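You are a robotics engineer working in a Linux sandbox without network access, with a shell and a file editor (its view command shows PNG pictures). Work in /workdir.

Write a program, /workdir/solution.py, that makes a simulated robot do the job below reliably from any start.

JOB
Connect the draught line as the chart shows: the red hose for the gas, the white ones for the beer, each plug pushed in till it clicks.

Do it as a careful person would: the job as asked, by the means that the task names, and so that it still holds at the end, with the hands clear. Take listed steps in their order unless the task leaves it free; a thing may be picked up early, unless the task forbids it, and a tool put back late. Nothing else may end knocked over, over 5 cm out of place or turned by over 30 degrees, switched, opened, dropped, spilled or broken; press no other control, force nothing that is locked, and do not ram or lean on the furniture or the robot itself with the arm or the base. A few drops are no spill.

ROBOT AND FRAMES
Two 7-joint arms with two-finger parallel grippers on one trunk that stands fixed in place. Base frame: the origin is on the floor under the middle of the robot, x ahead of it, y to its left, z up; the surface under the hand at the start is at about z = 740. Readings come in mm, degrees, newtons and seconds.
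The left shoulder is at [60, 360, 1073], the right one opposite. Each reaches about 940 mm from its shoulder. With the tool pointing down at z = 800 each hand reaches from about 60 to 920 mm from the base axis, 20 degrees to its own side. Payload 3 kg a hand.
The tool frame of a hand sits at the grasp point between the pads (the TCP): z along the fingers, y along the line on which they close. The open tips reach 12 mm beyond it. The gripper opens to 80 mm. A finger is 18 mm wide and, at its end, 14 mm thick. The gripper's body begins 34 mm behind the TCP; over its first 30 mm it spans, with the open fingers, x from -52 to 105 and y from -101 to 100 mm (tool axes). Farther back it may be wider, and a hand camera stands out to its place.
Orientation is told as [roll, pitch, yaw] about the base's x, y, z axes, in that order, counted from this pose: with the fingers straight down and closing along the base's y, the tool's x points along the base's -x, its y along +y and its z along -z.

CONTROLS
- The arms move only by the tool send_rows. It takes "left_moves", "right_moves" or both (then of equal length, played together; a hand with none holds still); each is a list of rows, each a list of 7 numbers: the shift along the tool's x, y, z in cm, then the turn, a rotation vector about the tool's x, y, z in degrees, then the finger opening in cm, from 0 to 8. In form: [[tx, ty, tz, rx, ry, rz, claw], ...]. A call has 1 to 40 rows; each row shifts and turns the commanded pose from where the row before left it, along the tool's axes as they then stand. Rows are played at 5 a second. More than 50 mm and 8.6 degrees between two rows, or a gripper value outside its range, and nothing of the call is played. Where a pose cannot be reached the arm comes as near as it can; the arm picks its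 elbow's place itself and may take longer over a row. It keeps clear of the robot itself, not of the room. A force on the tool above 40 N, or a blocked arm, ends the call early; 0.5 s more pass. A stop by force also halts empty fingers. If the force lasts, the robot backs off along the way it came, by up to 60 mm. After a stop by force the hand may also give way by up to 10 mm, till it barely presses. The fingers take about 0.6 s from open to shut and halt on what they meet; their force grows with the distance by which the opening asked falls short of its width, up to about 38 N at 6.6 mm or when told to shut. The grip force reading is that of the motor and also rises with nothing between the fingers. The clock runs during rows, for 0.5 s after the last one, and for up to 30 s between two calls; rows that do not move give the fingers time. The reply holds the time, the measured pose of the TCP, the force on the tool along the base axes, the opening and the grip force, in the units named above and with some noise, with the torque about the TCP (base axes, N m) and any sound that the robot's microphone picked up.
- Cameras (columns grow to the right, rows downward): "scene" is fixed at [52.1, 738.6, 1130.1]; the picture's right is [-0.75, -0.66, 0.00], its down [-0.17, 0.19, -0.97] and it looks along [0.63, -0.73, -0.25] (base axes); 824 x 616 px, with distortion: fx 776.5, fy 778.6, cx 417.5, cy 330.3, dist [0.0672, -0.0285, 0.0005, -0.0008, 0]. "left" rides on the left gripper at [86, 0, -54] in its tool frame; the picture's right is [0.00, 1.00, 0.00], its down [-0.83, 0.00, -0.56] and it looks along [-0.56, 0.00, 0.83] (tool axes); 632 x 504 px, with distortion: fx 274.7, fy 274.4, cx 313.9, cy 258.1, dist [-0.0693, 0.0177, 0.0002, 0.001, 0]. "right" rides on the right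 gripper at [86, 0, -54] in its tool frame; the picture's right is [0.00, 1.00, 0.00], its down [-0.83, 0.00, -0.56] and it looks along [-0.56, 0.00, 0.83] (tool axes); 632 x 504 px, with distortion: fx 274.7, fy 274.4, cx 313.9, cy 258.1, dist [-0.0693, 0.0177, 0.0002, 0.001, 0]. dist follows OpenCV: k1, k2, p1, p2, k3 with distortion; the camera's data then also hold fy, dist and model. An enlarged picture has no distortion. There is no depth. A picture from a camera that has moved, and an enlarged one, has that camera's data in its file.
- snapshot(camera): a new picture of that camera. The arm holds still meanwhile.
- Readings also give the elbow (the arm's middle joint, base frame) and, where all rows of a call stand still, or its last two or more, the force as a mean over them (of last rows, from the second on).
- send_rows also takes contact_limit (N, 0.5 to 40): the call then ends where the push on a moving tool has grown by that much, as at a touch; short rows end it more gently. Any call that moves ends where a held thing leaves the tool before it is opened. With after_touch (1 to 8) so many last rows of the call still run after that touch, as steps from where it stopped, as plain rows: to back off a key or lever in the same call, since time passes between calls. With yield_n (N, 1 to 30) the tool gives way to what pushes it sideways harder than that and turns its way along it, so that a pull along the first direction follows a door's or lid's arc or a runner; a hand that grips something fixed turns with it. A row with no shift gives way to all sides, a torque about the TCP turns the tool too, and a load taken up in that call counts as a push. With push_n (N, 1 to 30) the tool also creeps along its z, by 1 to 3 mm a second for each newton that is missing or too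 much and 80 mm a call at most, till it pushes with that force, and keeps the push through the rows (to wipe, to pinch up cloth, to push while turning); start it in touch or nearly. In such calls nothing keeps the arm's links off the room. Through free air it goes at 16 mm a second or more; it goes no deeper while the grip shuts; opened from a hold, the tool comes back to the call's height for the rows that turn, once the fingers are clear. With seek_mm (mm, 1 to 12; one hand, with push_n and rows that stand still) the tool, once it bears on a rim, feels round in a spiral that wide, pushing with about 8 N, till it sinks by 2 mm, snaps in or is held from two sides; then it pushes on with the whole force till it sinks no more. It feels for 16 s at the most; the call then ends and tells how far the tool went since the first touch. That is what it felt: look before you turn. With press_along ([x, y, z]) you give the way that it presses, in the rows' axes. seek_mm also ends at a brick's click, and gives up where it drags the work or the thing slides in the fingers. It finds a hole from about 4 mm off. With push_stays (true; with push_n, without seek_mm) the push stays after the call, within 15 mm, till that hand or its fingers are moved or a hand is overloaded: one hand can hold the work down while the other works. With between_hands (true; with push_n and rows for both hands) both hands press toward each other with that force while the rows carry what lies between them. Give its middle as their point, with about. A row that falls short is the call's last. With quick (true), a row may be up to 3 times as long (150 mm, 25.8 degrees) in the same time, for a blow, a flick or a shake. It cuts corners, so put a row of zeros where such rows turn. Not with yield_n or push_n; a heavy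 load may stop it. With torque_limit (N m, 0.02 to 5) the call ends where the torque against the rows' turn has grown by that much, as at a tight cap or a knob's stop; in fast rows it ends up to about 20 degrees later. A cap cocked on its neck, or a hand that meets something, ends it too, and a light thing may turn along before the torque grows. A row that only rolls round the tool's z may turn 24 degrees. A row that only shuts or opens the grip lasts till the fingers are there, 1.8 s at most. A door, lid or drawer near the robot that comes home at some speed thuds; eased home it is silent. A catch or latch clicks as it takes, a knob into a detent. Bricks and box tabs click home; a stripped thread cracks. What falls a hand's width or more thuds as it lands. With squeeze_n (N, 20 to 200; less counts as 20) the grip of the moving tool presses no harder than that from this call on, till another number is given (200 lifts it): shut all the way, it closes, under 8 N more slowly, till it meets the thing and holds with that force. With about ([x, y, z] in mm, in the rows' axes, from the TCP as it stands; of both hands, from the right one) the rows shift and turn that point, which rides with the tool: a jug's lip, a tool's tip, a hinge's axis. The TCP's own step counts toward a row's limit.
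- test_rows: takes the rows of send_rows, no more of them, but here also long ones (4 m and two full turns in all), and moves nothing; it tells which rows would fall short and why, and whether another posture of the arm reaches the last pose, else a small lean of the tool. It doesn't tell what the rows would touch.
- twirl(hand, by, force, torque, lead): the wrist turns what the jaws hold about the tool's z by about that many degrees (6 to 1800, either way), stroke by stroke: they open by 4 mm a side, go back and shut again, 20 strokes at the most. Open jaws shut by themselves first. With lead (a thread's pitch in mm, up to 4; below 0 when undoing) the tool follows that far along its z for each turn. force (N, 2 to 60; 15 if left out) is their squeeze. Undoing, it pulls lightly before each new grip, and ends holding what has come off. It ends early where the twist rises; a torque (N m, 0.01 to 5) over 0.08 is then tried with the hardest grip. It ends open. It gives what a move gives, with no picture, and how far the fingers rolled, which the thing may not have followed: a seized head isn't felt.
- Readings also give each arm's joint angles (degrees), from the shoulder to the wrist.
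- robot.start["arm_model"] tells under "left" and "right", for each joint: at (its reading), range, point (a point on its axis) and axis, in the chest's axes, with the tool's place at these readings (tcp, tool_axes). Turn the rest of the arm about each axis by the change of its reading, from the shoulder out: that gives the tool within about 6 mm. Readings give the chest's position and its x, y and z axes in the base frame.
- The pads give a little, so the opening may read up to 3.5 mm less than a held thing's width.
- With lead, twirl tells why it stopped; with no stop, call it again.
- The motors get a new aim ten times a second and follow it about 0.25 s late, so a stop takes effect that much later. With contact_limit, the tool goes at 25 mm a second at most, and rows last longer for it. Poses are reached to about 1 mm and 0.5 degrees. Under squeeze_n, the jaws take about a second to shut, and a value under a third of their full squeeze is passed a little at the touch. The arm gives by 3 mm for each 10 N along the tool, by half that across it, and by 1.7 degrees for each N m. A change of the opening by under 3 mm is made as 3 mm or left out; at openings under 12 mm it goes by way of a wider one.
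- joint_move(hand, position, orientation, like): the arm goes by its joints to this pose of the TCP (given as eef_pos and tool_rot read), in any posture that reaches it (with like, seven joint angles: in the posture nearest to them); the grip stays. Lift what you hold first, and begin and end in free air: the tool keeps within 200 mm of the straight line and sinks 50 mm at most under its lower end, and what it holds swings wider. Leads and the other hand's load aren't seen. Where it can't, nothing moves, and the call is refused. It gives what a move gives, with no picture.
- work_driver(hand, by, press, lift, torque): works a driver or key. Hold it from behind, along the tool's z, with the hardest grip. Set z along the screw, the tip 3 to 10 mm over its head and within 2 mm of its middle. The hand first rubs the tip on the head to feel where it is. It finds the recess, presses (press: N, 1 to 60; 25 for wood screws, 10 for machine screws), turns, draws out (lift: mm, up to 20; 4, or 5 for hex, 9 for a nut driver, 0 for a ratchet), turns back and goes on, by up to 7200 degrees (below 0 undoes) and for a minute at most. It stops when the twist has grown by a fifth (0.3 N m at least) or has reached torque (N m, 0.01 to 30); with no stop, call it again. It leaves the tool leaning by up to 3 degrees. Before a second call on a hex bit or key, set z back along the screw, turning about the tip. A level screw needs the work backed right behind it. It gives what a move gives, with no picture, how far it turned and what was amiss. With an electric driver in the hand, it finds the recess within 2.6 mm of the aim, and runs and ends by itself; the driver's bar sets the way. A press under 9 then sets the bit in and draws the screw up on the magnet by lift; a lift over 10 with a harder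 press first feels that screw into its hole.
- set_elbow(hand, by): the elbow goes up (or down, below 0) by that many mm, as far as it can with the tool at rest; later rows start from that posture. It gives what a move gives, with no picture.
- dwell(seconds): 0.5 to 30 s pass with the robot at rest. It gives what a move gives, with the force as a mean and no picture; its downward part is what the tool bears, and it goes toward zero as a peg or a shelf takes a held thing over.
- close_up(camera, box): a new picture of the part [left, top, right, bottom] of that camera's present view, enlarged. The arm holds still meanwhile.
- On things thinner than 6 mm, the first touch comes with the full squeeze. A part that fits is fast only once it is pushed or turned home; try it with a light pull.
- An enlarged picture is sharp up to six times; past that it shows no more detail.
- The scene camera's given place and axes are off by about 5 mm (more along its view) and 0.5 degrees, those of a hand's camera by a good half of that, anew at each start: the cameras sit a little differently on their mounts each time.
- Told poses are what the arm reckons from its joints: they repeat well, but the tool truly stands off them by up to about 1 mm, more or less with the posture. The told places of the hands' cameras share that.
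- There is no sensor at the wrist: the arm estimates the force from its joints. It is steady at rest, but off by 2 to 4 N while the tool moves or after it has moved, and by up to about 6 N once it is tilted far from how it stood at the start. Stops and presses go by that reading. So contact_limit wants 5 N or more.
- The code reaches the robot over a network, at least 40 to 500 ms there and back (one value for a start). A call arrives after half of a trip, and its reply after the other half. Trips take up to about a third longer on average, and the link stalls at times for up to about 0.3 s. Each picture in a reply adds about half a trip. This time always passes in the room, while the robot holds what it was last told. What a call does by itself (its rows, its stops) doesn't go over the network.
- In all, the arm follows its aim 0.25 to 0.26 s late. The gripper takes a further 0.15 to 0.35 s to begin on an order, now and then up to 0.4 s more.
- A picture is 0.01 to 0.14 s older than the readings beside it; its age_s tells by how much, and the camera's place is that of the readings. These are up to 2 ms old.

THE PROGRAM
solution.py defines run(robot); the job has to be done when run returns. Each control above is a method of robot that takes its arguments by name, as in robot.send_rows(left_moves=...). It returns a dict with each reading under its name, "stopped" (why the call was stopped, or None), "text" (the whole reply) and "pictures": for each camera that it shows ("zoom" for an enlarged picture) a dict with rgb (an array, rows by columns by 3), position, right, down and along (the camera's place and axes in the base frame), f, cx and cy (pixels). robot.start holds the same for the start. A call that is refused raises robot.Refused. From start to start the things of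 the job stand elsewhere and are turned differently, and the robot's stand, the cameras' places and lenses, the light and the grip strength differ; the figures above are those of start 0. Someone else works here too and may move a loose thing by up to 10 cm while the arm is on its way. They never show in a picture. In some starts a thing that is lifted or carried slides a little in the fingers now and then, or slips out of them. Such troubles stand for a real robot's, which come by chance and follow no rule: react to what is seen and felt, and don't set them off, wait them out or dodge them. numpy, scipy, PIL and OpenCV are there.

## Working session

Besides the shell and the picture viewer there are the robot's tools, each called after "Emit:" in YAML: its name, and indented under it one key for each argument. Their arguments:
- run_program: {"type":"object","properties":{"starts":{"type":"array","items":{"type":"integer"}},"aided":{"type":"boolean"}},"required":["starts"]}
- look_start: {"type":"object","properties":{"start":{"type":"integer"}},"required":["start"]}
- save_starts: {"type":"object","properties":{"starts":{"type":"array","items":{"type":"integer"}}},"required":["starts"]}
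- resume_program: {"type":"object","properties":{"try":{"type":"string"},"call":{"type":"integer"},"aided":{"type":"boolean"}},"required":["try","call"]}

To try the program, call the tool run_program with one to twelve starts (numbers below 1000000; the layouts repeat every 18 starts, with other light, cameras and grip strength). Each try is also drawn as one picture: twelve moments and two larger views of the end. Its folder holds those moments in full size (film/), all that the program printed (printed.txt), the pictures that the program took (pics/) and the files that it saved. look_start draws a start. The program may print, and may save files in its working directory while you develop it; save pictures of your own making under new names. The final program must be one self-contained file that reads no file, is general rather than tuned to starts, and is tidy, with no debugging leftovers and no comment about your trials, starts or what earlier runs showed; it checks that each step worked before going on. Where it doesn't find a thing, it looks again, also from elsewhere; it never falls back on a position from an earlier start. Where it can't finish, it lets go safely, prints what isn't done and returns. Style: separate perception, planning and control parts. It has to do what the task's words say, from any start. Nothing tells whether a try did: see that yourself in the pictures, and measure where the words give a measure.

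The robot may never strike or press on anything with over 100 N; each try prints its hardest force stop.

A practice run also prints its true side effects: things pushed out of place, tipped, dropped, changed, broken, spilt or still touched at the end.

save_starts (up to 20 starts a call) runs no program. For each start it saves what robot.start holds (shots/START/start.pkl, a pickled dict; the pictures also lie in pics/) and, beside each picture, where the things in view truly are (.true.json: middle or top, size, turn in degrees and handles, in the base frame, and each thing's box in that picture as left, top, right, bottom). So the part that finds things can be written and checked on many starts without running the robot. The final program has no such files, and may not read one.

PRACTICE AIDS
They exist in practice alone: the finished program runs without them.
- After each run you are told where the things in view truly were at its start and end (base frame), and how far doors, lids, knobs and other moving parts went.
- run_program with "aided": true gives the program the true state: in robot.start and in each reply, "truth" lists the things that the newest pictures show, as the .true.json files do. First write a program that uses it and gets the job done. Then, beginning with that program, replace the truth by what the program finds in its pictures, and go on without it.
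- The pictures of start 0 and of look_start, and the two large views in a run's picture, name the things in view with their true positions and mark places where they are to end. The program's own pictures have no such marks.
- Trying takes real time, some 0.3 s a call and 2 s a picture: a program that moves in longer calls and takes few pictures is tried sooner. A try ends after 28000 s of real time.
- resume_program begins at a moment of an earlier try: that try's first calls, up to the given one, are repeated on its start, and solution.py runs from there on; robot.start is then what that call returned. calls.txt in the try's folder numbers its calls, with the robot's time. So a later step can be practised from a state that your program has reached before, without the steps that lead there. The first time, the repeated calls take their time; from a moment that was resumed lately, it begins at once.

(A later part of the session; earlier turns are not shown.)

```bash
cd /workdir && cat dev/e14.py && cat dev/build.sh && wc -l parts/*.py && ls runs | tail -8
```

```text
def choose_move(scene, arms, failed, spent, random):
    H = [h for h in scene.hoses if not h.beneath and None not in h.ends]
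    H.sort(key=lambda h: -(self_gap(chain_of(h)) < 10) * 10 + np.random.rand())
    for h in H:
        P = Clearer(scene, h, ('COOLER OUT', 'TAP IN') if np.random.rand() < .5 else ('CO2 OUT', 'KEG GAS'), arms, failed, random)
        M = P.first_reachable(P.search(P.stretch_grips(HOIST, NECK_LINKS), 720, (0.4, 0.25, 0.15)), 1)
        if M and M[0].grip.cost < 3: return M[0]
MOST_MOVES = 4
cd /workdir; cat parts/*.py > solution.py; for f in "$@"; do cat dev/$f.py >> solution.py; done; python3 -c "import ast;ast.parse(open('solution.py').read())"
    86 parts/00_head.py
   588 parts/20_perception.py
   871 parts/30_planning.py
   338 parts/40_control.py
   163 parts/50_job.py
  2046 total
030_start900006
030_start900011
030_start900014
030_start900016
031_start900004
031_start900029
031_start900047
031_start900065
```

```bash
cd /workdir && cat parts/00_head.py parts/30_planning.py
```

```text
"""Connect the draught line as the chart on the wall shows.

Perception finds the sockets, the plugs and the run of each hose with the hand cameras.
Planning picks the next plug to push in, or a hose to pull clear, with a model of the hand
and of a hose that slides on the bench. Control carries that out and checks it.
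Lengths are in mm and angles in degrees, in the base frame, unless said otherwise.
"""
import copy
import functools
import itertools
import re
from collections import Counter
from dataclasses import dataclass, field, replace

import cv2
import numpy as np
from scipy import ndimage, optimize
from scipy.spatial import cKDTree
from scipy.spatial.transform import Rotation

CHART = (("red", "CO2 OUT", "KEG GAS"),
         ("white", "KEG BEER", "FILTER IN"),
         ("white", "FILTER OUT", "COOLER IN"),
         ("white", "COOLER OUT", "TAP IN"))
# An appliance is known by its colour and its number of sockets; they are named left to right.
PORTS = {("black", 1): ("CO2 OUT",),
         ("black", 2): ("KEG GAS", "KEG BEER"),
         ("red", 2): ("COOLER IN", "COOLER OUT"),
         ("blue", 2): ("FILTER IN", "FILTER OUT"),
         ("wood", 1): ("TAP IN",)}
COLOUR_OF = {port: colour for colour, *ports in CHART for port in ports}
MATE_OF = {a: b for _, *ports in CHART for a, b in (ports, ports[::-1])}

BENCH_Z = 740.0
RING_RADII = (7.6, 11.0)    # the grey ring round a socket
# A plug is measured along its axis from the middle of its eight-sided body.
PLUG_HALF = 13.0            # half the body's length
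PLUG_RADIUS = 8.3
PLUG_TIP = 29.0             # end of the metal stem
PLUG_TAIL = 24.0            # end of the collar, where the hose begins
HOSE_RADIUS = 3.0
HOSE_LENGTH = 434.0         # from collar to collar
DROOP = 250.0               # length of hose that hangs clear of the bench behind a socket

X, Y, Z = np.eye(3)
FINGERS_DOWN = np.diag([-1.0, 1.0, -1.0])


class Trouble(Exception):
    """A step did not work out."""


def ramp(value, low, high):
    return np.clip((value - low) / (high - low), 0.0, 1.0)


def heading(yaw):
    """Level unit vector(s) for a yaw."""
    a = np.radians(yaw)
    return np.stack([np.cos(a), np.sin(a), np.zeros_like(a)], axis=-1)


def yaw_of(v):
    return np.degrees(np.arctan2(v[..., 1], v[..., 0]))


def wrap(angle):
    return (angle + 180.0) % 360.0 - 180.0


def hand_axes(yaw, tilt=0.0, roll=0.0):
    """Tool axes with the fingers tilted toward `yaw` and rolled about that direction."""
    angles = np.stack(np.broadcast_arrays(yaw, roll, np.negative(tilt)), axis=-1)
    turn = Rotation.from_euler("ZXY", angles.reshape(-1, 3), degrees=True).as_matrix()
    return turn.reshape(angles.shape + (3,)) @ FINGERS_DOWN


def arc_lengths(points):
    return np.r_[0.0, np.cumsum(np.linalg.norm(np.diff(points, axis=0), axis=1))]


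def along_curve(points, at):
    """The points of a polyline at the given arc lengths."""
    s = arc_lengths(points)
    return np.stack([np.interp(at, s, c) for c in points.T], axis=-1)



# ---------------------------------------------------------------------------------------------
# Planning
# ---------------------------------------------------------------------------------------------

# --- The arm and the hand ---

class Arm:
    """Kinematics of one arm, from the model that the robot tells."""
    FLANGE, WRIST_OFFSET = 207.0, 88.0

    def __init__(self, start, side):
        model, chest = start["arm_model"][side], np.array(start["chest position"])
        self.sign = 1 if side == "right" else -1
        self.home, self.ranges = np.array(model["at"], float), np.array(model["range"], float)
        self.points, self.tcp = np.array(model["point"]) + chest, np.array(model["tcp"]) + chest
        self.joint_axes = np.array(model["axis"]) / np.linalg.norm(model["axis"], axis=1, keepdims=True)
        self.tool_axes = np.array(model["tool_axes"], float).T

    def swing(self, places):
        return self.sign * yaw_of(places - self.points[0])

    def within_range(self, yaws):
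        """The same yaws, wound the way that the wrist can turn."""
        return wrap(yaws - 75 * self.sign) + 75 * self.sign

    def safe_tilt(self, places, yaws):
        """The most that the hand may tilt without lining up with the forearm, which flips the wrist."""
        way = places - self.points[0]
        lean = (np.hypot(way[..., 0], way[..., 1]) - 300) / 9.5
        return lean - 10 + 0.35 * np.abs(wrap(yaws - yaw_of(way)))

    def strain(self, places, axes, yaws):
        """A quick guess at how hard poses are to reach: 0 is easy, 1 and more is out of range."""
        flange = places - self.FLANGE * axes[..., 2]
        way = np.einsum("...i,...ij->...j", self.points[0] - flange, axes)
        span = np.hypot(np.hypot(way[..., 0], way[..., 1]) - self.WRIST_OFFSET, way[..., 2])
        twist = np.abs(self.swing(places) - self.sign * yaws - self.ranges[6].mean()) - np.ptp(self.ranges[6]) / 2
        return np.maximum.reduce([0 * span, (span - 640) / 65, (300 - span) / 85, (twist + 55) / 45])

    def forward(self, posture):
        turns = Rotation.from_rotvec(self.joint_axes * (posture - self.home)[:, None], degrees=True).as_matrix()
        turn, shift = np.eye(3), np.zeros(3)
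        for joint, point in zip(turns, self.points):
            turn, shift = turn @ joint, shift + turn @ (point - joint @ point)
        return turn @ self.tcp + shift, turn @ self.tool_axes

    def posture(self, place, axes, yaw):
        """Joint angles for a pose, with the elbow as upright as may be, and by how much they miss it."""
        def residuals(posture):
            tcp, tool_axes = self.forward(posture)
            return np.r_[place - tcp, 200 * (axes - tool_axes).ravel(), 0.03 * posture[2], 0.01 * posture[4]]

        low, high = self.ranges[:, 0] + 4, self.ranges[:, 1] - 4
        swing = self.swing(place)
        guess = np.clip([swing, 20, 0, 110, 0, 50, swing - self.sign * yaw], low + 1, high - 1)
        fit = optimize.least_squares(residuals, guess, bounds=(low, high), ftol=1e-3, max_nfev=30)
        return fit.x, np.linalg.norm(fit.fun[:-2])


def box(middle, half, lean=0.0):
    return np.array(middle, float), np.array(half, float), Rotation.from_euler("y", lean, degrees=True).as_matrix()


CAMERA_BOX = box((92.5, 0, -69), (12.5, 13, 15), -34)
HAND_BOXES = (box((0, 0, -40), (13, 101, 6)),              # underside of the body
              box((0, 0, -73), (22, 101, 28)),             # body
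              box((-37, 0, -66), (15, 15, 22)),            # bracket on its front
              box((0, 0, -165), (46, 46, 55)),             # wrist
              CAMERA_BOX)
HAND_CORNERS = np.concatenate([middle + (np.array(list(itertools.product((-1, 1), repeat=3))) * half) @ lean.T
                               for middle, half, lean in HAND_BOXES])
FINGER_TIP, FINGER_HALF_WIDTH, FINGER_THICKNESS = 12.5, 9.0, 14.0
CLUTTER_TOP = BENCH_Z + 175


def finger_box(opening):
    """The space that the open fingers take or close on."""
    return box((0, 0, FINGER_TIP - 27), (FINGER_HALF_WIDTH, opening / 2 + FINGER_THICKNESS, 27))


def gap_to_balls(boxes, places, axes, balls):
    """Least gap between boxes in the tool frame and balls (x, y, z, radius), for each pose."""
    local = np.float32(balls[..., :3] - places[..., None, :]) @ np.float32(axes)
    gaps = []
    for middle, half, lean in boxes:
        beyond = np.abs((local - np.float32(middle)) @ np.float32(lean)) - np.float32(half)
        gaps.append(np.linalg.norm(np.maximum(beyond, 0), axis=-1) + np.minimum(beyond.max(axis=-1), 0))
    return (np.min(gaps, axis=0) - balls[..., 3]).min(axis=-1, initial=100.0)


def plug_balls(end):
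    along = np.array([-28.0, -19.0, -9.0, 0.0, 9.0, 18.0, 25.0])
    return np.c_[end.centre + np.outer(along, heading(end.yaw)), [3.0, 5.0, 9.0, 9.0, 9.0, 4.0, 4.0]]


def hose_balls(hose):
    points = along_curve(hose.points, np.arange(0, arc_lengths(hose.points)[-1], 8.0))
    return np.concatenate([np.c_[points, np.full(len(points), HOSE_RADIUS)]]
                          + [plug_balls(end) for end in hose.ends if end and not end.port])


def plan_view(*balls):
    """A function that tells how far points are from the nearest ball as seen from above, up to 60 mm."""
    tree = cKDTree(np.concatenate([np.zeros((0, 4)), *balls])[:, :2])
    return lambda points: np.minimum(tree.query(points[..., :2], distance_upper_bound=60)[0], 60)


@dataclass
class Scene:
    """What the last look at the bench showed."""
    sockets: dict
    area: tuple
    hoses: list
    taken: tuple
    strays: np.ndarray

    @property
    def face_x(self):
        return min(place[0] for place in self.sockets.values())

    def inside(self, points):
        """How far points are from the open edges of the bench."""
        return np.minimum(points[..., 0] - self.area[0], points[..., 1] - self.area[1])

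    def firm_gap(self, places, axes, face=True):
        """Least gap between the hand and what does not give: appliances, seated plugs, things at the side."""
        corners = places[..., None, :] + HAND_CORNERS @ np.swapaxes(axes, -1, -2)
        taper = 0.3 * np.maximum(corners[..., 2] - (BENCH_Z + 100), 0)
        gap = np.maximum(self.area[2] + taper - corners[..., 1], corners[..., 2] - CLUTTER_TOP)
        if face:
            gap = np.minimum(gap, self.face_x - corners[..., 0])
        seated = np.reshape([plug_balls(seated_end(p, self.sockets[p]))[:5] for p in self.taken], (-1, 4))
        boxes = HAND_BOXES + (finger_box(PLUG_OPENING),)
        return np.minimum(gap.min(axis=-1), gap_to_balls(boxes, places, axes, seated))


# --- A hose that slides on the bench ---

LINKS = np.r_[PLUG_TIP + PLUG_TAIL, np.full(20, HOSE_LENGTH / 20), PLUG_TIP + PLUG_TAIL]
STATIONS = np.r_[0.0, np.cumsum(LINKS)]
PLUG_LINKS, HOSE_LINKS = (0, len(LINKS) - 1), range(1, len(LINKS) - 1)
NECK_LINKS = (*HOSE_LINKS[:5], *HOSE_LINKS[-5:])
FRICTION = np.r_[160.0, 170.0, LINKS[2:-1], 170.0, 160.0]    # on each node, that of 1 mm of hose being 1
STIFFNESS = 230.0 ** 3                                       # against bending, in the same units
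BALL_STATIONS = np.linspace(4, STATIONS[-1] - 4, 55)
BALL_SHARES = np.array([np.interp(BALL_STATIONS, STATIONS, row) for row in np.eye(len(STATIONS))]).T
BALL_RADII = np.where(np.abs(np.minimum(BALL_STATIONS, BALL_STATIONS[::-1]) - PLUG_TIP) < PLUG_HALF, 9.0, 4.0)


def chain_of(hose):
    """The hose from above as a chain of LINKS from tip to tip; a stretch out of sight goes on straight."""
    points = hose.points[:, :2]
    first, last = hose.ends
    if last is None:
        onward = heading(yaw_of(points[-1] - points[-min(4, len(points))]))[:2]
        points = np.r_[points, [points[-1] + onward * max(HOSE_LENGTH - arc_lengths(points)[-1], 1.0)]]
    else:
        onward = heading(last.yaw)[:2]
    nodes = along_curve(points, np.linspace(0, arc_lengths(points)[-1], len(LINKS) - 1))
    return np.r_[[nodes[0] + LINKS[0] * heading(first.yaw)[:2]], nodes, [nodes[-1] + LINKS[-1] * onward]]


def link_yaws(chains):
    return np.degrees(np.unwrap(np.radians(yaw_of(np.diff(chains, axis=-2)))))


def chain_balls(chains, link=None):
    """Balls along chains that lie on the bench, leaving out those near `link`."""
    kept = np.full(len(BALL_STATIONS), True)
    if link is not None:
        kept = (BALL_STATIONS < STATIONS[link] - 45) | (BALL_STATIONS > STATIONS[link + 1] + 45)
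    places, radii = BALL_SHARES[kept] @ chains, BALL_RADII[kept]
    return np.concatenate([places, np.broadcast_to(np.c_[BENCH_Z + radii, radii], places.shape)], axis=-1)


def from_tip(chains, link):
    """The chains in the order that ends with the plug at `link`."""
    return chains if link else chains[..., ::-1, :]


def plug_poses(chains, link, back=0.0):
    """x, y and yaw of a point so far behind the middle of the plug at `link`."""
    tail, tip = np.moveaxis(from_tip(chains, link)[..., -2:, :], -2, 0)
    return np.concatenate([tip + (tail - tip) * (PLUG_TIP + back) / LINKS[0], yaw_of(tip - tail)[..., None]], axis=-1)


def in_last_half(link):
    return link >= len(LINKS) / 2


def outward_yaw(chain, link):
    """The yaw of a link, taken toward the nearer plug."""
    return link_yaws(chain)[link] + 180.0 * (not in_last_half(link))


def laid_down(tips, yaws, turns):
    """Chains as a hanging hose comes to lie, from the held plug's tip on: two legs and a bend of `turns`."""
    middles = (STATIONS[1:] + STATIONS[:-1]) / 2
    bow, bend = ramp(middles, 50, 110), ramp(middles, STATIONS[-1] / 2 - 50, STATIONS[-1] / 2 + 50)
    angles = yaws[:, None] + 180 + np.outer(turns, bend) + np.outer(7 * np.sign(turns), bend - bow)
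    links = LINKS[:, None] * heading(angles)[..., :2]
    return np.cumsum(np.concatenate([tips[:, None], links], axis=1), axis=1)


def self_gap(chains):
    """How near the two halves of each chain come to each other."""
    places, third = BALL_SHARES @ chains, len(BALL_STATIONS) * 2 // 5
    return np.linalg.norm(places[..., :third, None, :] - places[..., None, -third:, :], axis=-1).min(axis=(-2, -1))


def slide(chain, friction, pinned, targets, walls, stiffness):
    """Slow motion of a springy chain with dry friction, for a batch of moves.

    At rest the chain makes a half turn. `pinned` (step, move, node) tells which nodes follow
    `targets`; no node passes its greatest x and y in `walls`. Returns the nodes after each step.
    """
    count = len(LINKS)
    angles = np.radians(link_yaws(chain))
    state = np.tile(np.r_[chain[0], angles], (pinned.shape[1], 1))
    turn = angles[-1] - angles[0]
    rest = np.r_[0.0, 0.0, angles + np.linspace(0, np.copysign(np.pi, turn) - turn, count)]
    bends = np.c_[np.zeros((count - 1, 2)), np.diff(np.eye(count), axis=0)]
    springs = np.r_[2.0, np.ones(count - 3), 2.0] / LINKS[1]
    bending = np.reshape(stiffness, (-1, 1, 1)) * (bends.T * springs @ bends)
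    moved_first = np.r_[0, 0, 1:count + 1]
    shared_first = np.maximum.outer(moved_first, moved_first)
    diagonal = np.arange(2, count + 2)

    def unfold():
        links = LINKS[:, None] * np.stack([np.cos(state[:, 2:]), np.sin(state[:, 2:])], axis=-1)
        return np.cumsum(np.concatenate([state[:, None, :2], links], axis=1), axis=1), links

    def beyond(values):
        return np.cumsum(values[:, ::-1], axis=1)[:, ::-1]

    nodes, links = unfold()
    slip, history = np.ones(pinned.shape[1:]), []
    for drag, pins, target, wall in zip(friction, pinned, targets, walls):
        before = nodes
        goal = np.where(pins[..., None], target, before)
        for _ in range(4):
            hold = np.where(pins, 3e4, drag / np.maximum(slip, 0.1))[..., None]
            contact = 1000.0 * (nodes > wall)
            force = beyond(hold * (goal - nodes) + contact * (wall - nodes))[:, moved_first]
            weight = beyond(hold + contact)
            lever = np.concatenate([np.broadcast_to(np.eye(2), (len(state), 2, 2)), links[..., ::-1] * [-1, 1]], axis=1)
            system = bending + sum(lever[:, :, None, c] * lever[:, None, :, c] * weight[:, shared_first, c]
< truncated lines 336-699 >
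...p((bends[STEPS // 4] * at_hand).sum(axis=1), 80, 140)
        return history[-1], cost

    def hoisted(self, grips, goals, springiness):
        """The chains that hoisting leaves, and the cost of their landing on something."""
        turn = np.diff(link_yaws(self.chain)).sum()
        backward = np.array([in_last_half(grip.link) for grip in grips])
        turns = np.sign(np.where(backward, -turn, turn)) * (157 - 28 * np.log(springiness))
        yaws = wrap(goals[:, 2] + [outward_yaw(self.chain, grip.link) - grip.start[2] for grip in grips])
        tips = goals[:, :2] + np.array([[PLUG_TIP + grip.back] for grip in grips]) * heading(yaws)[:, :2]
        chains = laid_down(tips, yaws, turns)
        balls = BALL_SHARES @ chains
        touch_down = (BALL_STATIONS < 60) | (BALL_STATIONS > STATIONS[-1] - 110)
        walls = np.minimum(self.scene.face_x - balls[..., 0], self.scene.area[2] - balls[..., 1]).min(axis=1)
        cost = (BLOCKED * ramp(self.to_lying(balls[:, touch_down]).min(axis=1), 26, 8) + shortfall(walls, 40, 15)
                + 2.0 * ramp(self.to_hanging(balls).min(axis=1), 25, 5) + BLOCKED * ramp(np.abs(yaws), 110, 140))
        return np.where(backward[:, None, None], chains[:, ::-1], chains), cost

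    def hand_cost(self, grips, places, axes, yaws):
        """Cost of the hand's own way: its length, its room and the strain on the arm."""
        kind = grips[0].kind
        cost = (np.linalg.norm(np.diff(places, axis=1), axis=2) / 1500 + np.abs(np.diff(yaws)) / 800).sum(axis=1)
        for side, arm in self.arms.items():
            rows = [k for k, grip in enumerate(grips) if grip.side == side]
            cost[rows] += 0.5 * strain_cost(arm.strain(places[rows], axes[rows], yaws[rows]).max(axis=1))
        places, axes, yaws = places[:, 1::2], axes[:, 1::2], yaws[:, 1::2]
        gaps = self.scene.firm_gap(places, axes)
        cost += 0.5 * ramp(gaps, 20, 4).mean(axis=1) + BARRED * (gaps.min(axis=1) < 3)
        if kind == INSERT:
            tips = places[..., 0] + np.array([[PLUG_TIP + grip.back] for grip in grips]) * heading(yaws)[..., 0]
            return cost + 2.0 * ramp(tips[:, 3:].max(axis=1), self.scene.face_x - RUN_UP + 3, self.scene.face_x - 15)
        fingers = (finger_box(max(grip.opening for grip in grips)),)
        cost += shortfall(gap_to_balls(fingers, places, axes, self.fixed).min(axis=1), 8, -2, BARRED)
        if kind == RAKE:
            return cost + 0.6 * ramp(gap_to_balls((CAMERA_BOX,), places, axes, self.others).min(axis=1), 3, -5)
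        ends, tilts = np.c_[places[:, -1, :2], yaws[:, -1]], np.array([grip.tilt for grip in grips])
        return cost + self.room_cost(ends, tilts, PLUG_OPENING, np.zeros((0, 4)))

    # How it can go on

    def plug_cost(self, chains, link, port, second):
        """Least cost of taking up a plug from where the model puts it, which is only roughly right."""
        return np.min([costs for _, _, costs in self.plug_options(chains, link, port, second, spare=20.0)], axis=0)

    def hoist_cost(self, chains):
        return BLOCKED * self.covered(chains) + np.min(
            [self.room_cost(plug_poses(chains, link), 0.0, PLUG_OPENING, chain_balls(chains, link), spare=30.0)
             for link in self.loose], axis=0)

    def second_cost(self, grips, chains):
        """Cost of getting at the other plug once the first is in."""
        cost = np.zeros(len(grips))
        for link, port in {(grip.link, grip.port) for grip in grips}:
            rows = [k for k, grip in enumerate(grips) if (grip.link, grip.port) == (link, port)]
            best = self.plug_cost(chains[rows], PLUG_LINKS[link == 0], MATE_OF[port], True)
            to_face = self.scene.face_x - chains[rows, 0 if link else -1, 0]
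            cost[rows] = np.minimum(best, 2.2 + 0.2 * best) + 2.0 * ramp(to_face, 60, 10)
        return cost

    def goal_cost(self, chains):
        """Cost of plugging in a hose that is left like that."""
        if self.seated:
            return self.plug_cost(chains, *self.loose, *self.ports, True)
        costs = []
        for link, port in itertools.product(self.loose, self.ports):
            poses, socket = plug_poses(chains, link), self.scene.sockets[port]
            toward_mate = np.sign(self.scene.sockets[MATE_OF[port]][1] - socket[1])
            later = self.plug_cost(chains, PLUG_LINKS[link == 0], MATE_OF[port], True)
            off = poses - [socket[0] - 130, socket[1] + 50 * toward_mate, 0.0]
            costs.append(self.plug_cost(chains, link, port, False) + 0.3 * np.minimum(later, BLOCKED)
                         + np.linalg.norm(off / [150, 150, 100], axis=1))
        return np.min(costs, axis=0) + 0.3 * self.overlap(chains)

    def overlap(self, chains):
        """Cost of leaving the hose on a loose one."""
        near = [ramp(distance(BALL_SHARES @ chains), 22, 6) for distance in self.movable.values()]
        return sum(0.8 * n.max(axis=1) + 0.03 * n.sum(axis=1) for n in near)

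    def outlook(self, grips, chains):
        """Cost of going on from where each move leaves the hose."""
        kind = grips[0].kind
        if kind == INSERT and self.seated:
            return 0.0
        cost = self.peril(chains) * (1.0 if kind == HOIST else 0.5) + 2 * BLOCKED * ramp(self_gap(chains), 24, 4)
        if kind == INSERT:
            return cost + self.second_cost(grips, chains) + self.covered(self.chain) * self.covered(chains)
        if kind == HOIST:
            return cost + self.goal_cost(chains)
        direct = self.goal_cost(chains) + self.covered(chains)
        return cost + (direct if self.seated else np.minimum(direct, 1.5 + self.hoist_cost(chains)))

    # The search

    def judge(self, trials, springiness):
        """The cost of each (grip, controls) and the chain that it leaves."""
        grips, controls = [grip for grip, _ in trials], np.array([controls for _, controls in trials])
        kind = grips[0].kind
        places, axes, yaws = path_poses(grips, controls)
        if kind == HOIST:
            chains, cost = self.hoisted(grips, controls[:, 3], springiness)
        else:
            chains, cost = self.dragged(grips, places, yaws, springiness)
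        idle = 2.0 * ramp(np.linalg.norm(chains - self.chain, axis=2).max(axis=1), 40, 10)
        return (cost + idle + [grip.cost for grip in grips] + self.hand_cost(grips, places, axes, yaws)
                + self.outlook(grips, chains)), chains

    def cheapest(self, trials, count):
        return [trials[k] for k in np.argsort(self.judge(trials, 1.0)[0])[:count]]

    def varied(self, grip, controls, amount):
        spread = np.array([30, 0, 0] if grip.kind == RAKE else [60, 70, 35])
        if grip.kind == INSERT:
            return controls + amount * self.random.normal(0, np.outer([0, 1, 1, 0], spread))
        onward = np.outer(np.linspace(0, 1, 4), self.random.normal(0, spread))
        bulge = self.random.normal(0, np.outer([0, 0.3, 0.3, 0], spread) * (grip.kind != RAKE))
        return controls + amount * (onward + bulge)

    def first_guess(self, grip):
        if grip.kind == HOIST:
            front, right, left = self.scene.area
            goal = self.random.uniform([front + 30, right + 50, -110], [self.scene.face_x - 70, left - 70, 110])
            controls = np.linspace(grip.start, goal + Z * (grip.start[2] - wrap(outward_yaw(self.chain, grip.link))), 4)
            controls[1:3, 0] = self.scene.face_x - 170
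            return controls
        if grip.kind == INSERT:
            goal = np.r_[socket_pose(self.scene.sockets[grip.port], grip.port, grip.roll, -RUN_UP)[0][:2], 0.0]
            controls = np.linspace(grip.start, goal, 4) - np.outer([0, 30, 30, 0], X)
        else:
            controls = np.linspace(grip.start, grip.start - (60 if grip.kind == RAKE else 20) * X, 4)
        return self.varied(grip, controls, self.random.uniform(0.3, 1.3))

    def reachable(self, grip, controls):
        poses = [(*floor_poses(grip.start, grip.tilt), grip.start[2]), *zip(*path_of(grip, controls, 2))]
        if grip.kind == INSERT:
            poses.append((*socket_pose(self.scene.sockets[grip.port], grip.port, grip.roll, HOME + 6), 0.0))
        else:
            poses.append((*floor_poses(controls[3], grip.tilt), controls[3, 2]))
        return all(self.arms[grip.side].posture(*pose)[1] < 2 for pose in poses)

    def failure_cost(self, grip):
        """Cost of trying again where grips have failed, the more so in the very same way."""
        here = [old for old in self.failed if np.linalg.norm(old.start[:2] - grip.start[:2]) < 10]
        alike = [old for old in here if old.side == grip.side and abs(old.start[2] - grip.start[2]) < 15]
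        return 0.4 * len(here) ** 2 + 0.5 * len(alike) ** 2

    def search(self, grips, draws, amounts):
        """Moves with the grips, best first: random curves, then variations of the best by `amounts`."""
        grips = [replace(grip, cost=grip.cost + self.failure_cost(grip)) for grip in grips if grip.cost < 2 * BLOCKED]
        if not grips:
            return []
        chance = np.exp(-2.0 * np.array([grip.cost for grip in grips]))
        drawn = [grips[k] for k in self.random.choice(len(grips), draws, p=chance / chance.sum())]
        trials = [(grip, self.first_guess(grip)) for grip in drawn]
        best = self.cheapest(trials, draws // 12)
        for amount in amounts:
            trials = [(grip, self.varied(grip, controls, amount)) for grip, controls in best for _ in range(6)]
            best = self.cheapest(best + trials, len(best))
        costs, chains = self.judge(best * 3, np.repeat([1.0, 0.6, 1.6], len(best)))
        costs = costs.reshape(3, -1).mean(axis=0)
        return [Move(self.hose, *best[k], costs[k], chains[k]) for k in np.argsort(costs) if costs[k] < BARRED]

    def first_reachable(self, moves, count):
        return list(itertools.islice((move for move in moves if self.reachable(move.grip, move.controls)), count))

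    def insertions(self):
        return self.first_reachable(self.search(self.insert_grips(), 48 if self.seated else 120, (0.4, 0.2)), 1)

    def shifts(self):
        """The best hoists, and unless those are easy, pulls and rakes."""
        moves = []
        if not self.seated:
            caught = self.hose.beneath or None in self.hose.ends or self.scene.inside(self.chain).min() < -40
            cost = sum(0.3 * times if other in self.linked else BLOCKED + 0.7 * times
                       for other, times in self.hose.beneath.items())
            grips = itertools.chain(self.plug_grips(HOIST, cost), self.stretch_grips(HOIST, NECK_LINKS, cost + 0.6))
            grips = [replace(grip, arch=ARCH * bool(caught)) for grip in grips]
            moves = self.first_reachable(self.search(grips, 720, (0.4, 0.25, 0.15)), 3)
        if not moves or moves[0].grip.cost > 1.0:
            grips = itertools.chain(self.plug_grips(PULL), self.stretch_grips(PULL, HOSE_LINKS))
            others = self.search(grips, 240, (0.45, 0.25)) + self.search(self.rake_grips(), 96, (0.5,))
            moves += self.first_reachable(sorted(others, key=lambda move: move.cost), 3)
        return moves

    def sequel_cost(self, move):
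        """Cost of the best insertion after a shift, or of hoisting the hose first."""
        later = copy.copy(self)
        later.chain = move.outcome
        if move.grip.kind == HOIST:
            later.to_upper = plan_view()
        costs = [sequel.cost for sequel in later.search(later.insert_grips(), 36, (0.3,))] + [2 * BLOCKED + 1]
        if move.grip.kind != HOIST and not self.seated:
            costs.append(2.5 + self.hoist_cost(move.outcome[None])[0])
        return min(costs)


class Clearer(Planner):
    """Searches for the best move that takes a loose hose off the others and out of the way of `line`."""

    def goal_cost(self, chains):
        return 0.5 * fencing(self.scene, self.line, chains) + 2.0 * self.overlap(chains) + self.hoist_cost(chains)


def open_tasks(scene):
    """(hose, line, delay) for each way of going on.

    A begun hose comes first. The lines cross, and plugs lie freest if they are laid from the right.
    """
    def middle(line):
        return np.mean([scene.sockets[port][1] for port in line])

    for colour in ("red", "white"):
        lines = sorted((tuple(line) for c, *line in CHART if c == colour), key=middle)
        fresh = [line for line in lines if not set(line) & set(scene.taken)]
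        for hose in (hose for hose in scene.hoses if hose.colour == colour):
            if not hose.ports:
                yield from ((hose, line, 6.0 + 3.5 * k) for k, line in enumerate(fresh))
            elif len(hose.ports) == 1 and MATE_OF[hose.ports[0]] not in scene.taken:
                yield hose, next(line for line in lines if hose.ports[0] in line), 0.0


def choose_move(scene, arms, failed, spent, random):
    """The best next move: with a hose whose turn it is, or with one that is in the way of that.

    `spent` counts the moves toward each line since the last click: they make a risky insertion,
    or another line, more welcome.
    """
    def hindrances(hose, line):
        """The cost of going on with each other loose hose where it is."""
        return {other: fencing(scene, line, chain_of(other)) + 2 * BLOCKED * (other in hose.beneath)
                for other in scene.hoses if other is not hose and not other.ports}

    def least_cost(task):
        hose, line, delay = task
        return delay + 0.6 * spent[line] + 1.0 + sum(min(cost, 4.0) for cost in hindrances(hose, line).values())

    def offers(hose, line):
        """(cost, move) of the ways to get on with a hose."""
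        planner, hindering = Planner(scene, hose, line, arms, failed, random), hindrances(hose, line)
        if not planner.ports:
            return []
        shift_cost = 0.2 + 0.4 * spent[line]
        unsure = hose.ports and hose.colour == "white" and hose.certainty < 6 - spent[line]
        found = [] if unsure else [(move.cost, move) for move in planner.insertions()]
        if not found or found[0][0] > 1.2 + shift_cost:
            found += [(move.cost + shift_cost + planner.sequel_cost(move), move) for move in planner.shifts()]
        for other, cost in hindering.items():
            if cost > 4.0:
                found += [(move.cost + shift_cost + 3.5 - cost, move)
                          for move in Clearer(scene, other, line, arms, failed, random).shifts()]
        return [(cost + sum(hindering.values()), move) for cost, move in found]

    best = None
    for hose, line, delay in sorted(open_tasks(scene), key=least_cost):
        if best and best.cost < least_cost((hose, line, delay)) + 0.5:
            break
        for cost, move in offers(hose, line):
            move = replace(move, cost=cost + delay + 0.6 * spent[line], line=line)
            best = move if best is None or move.cost < best.cost else best
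    return best
```

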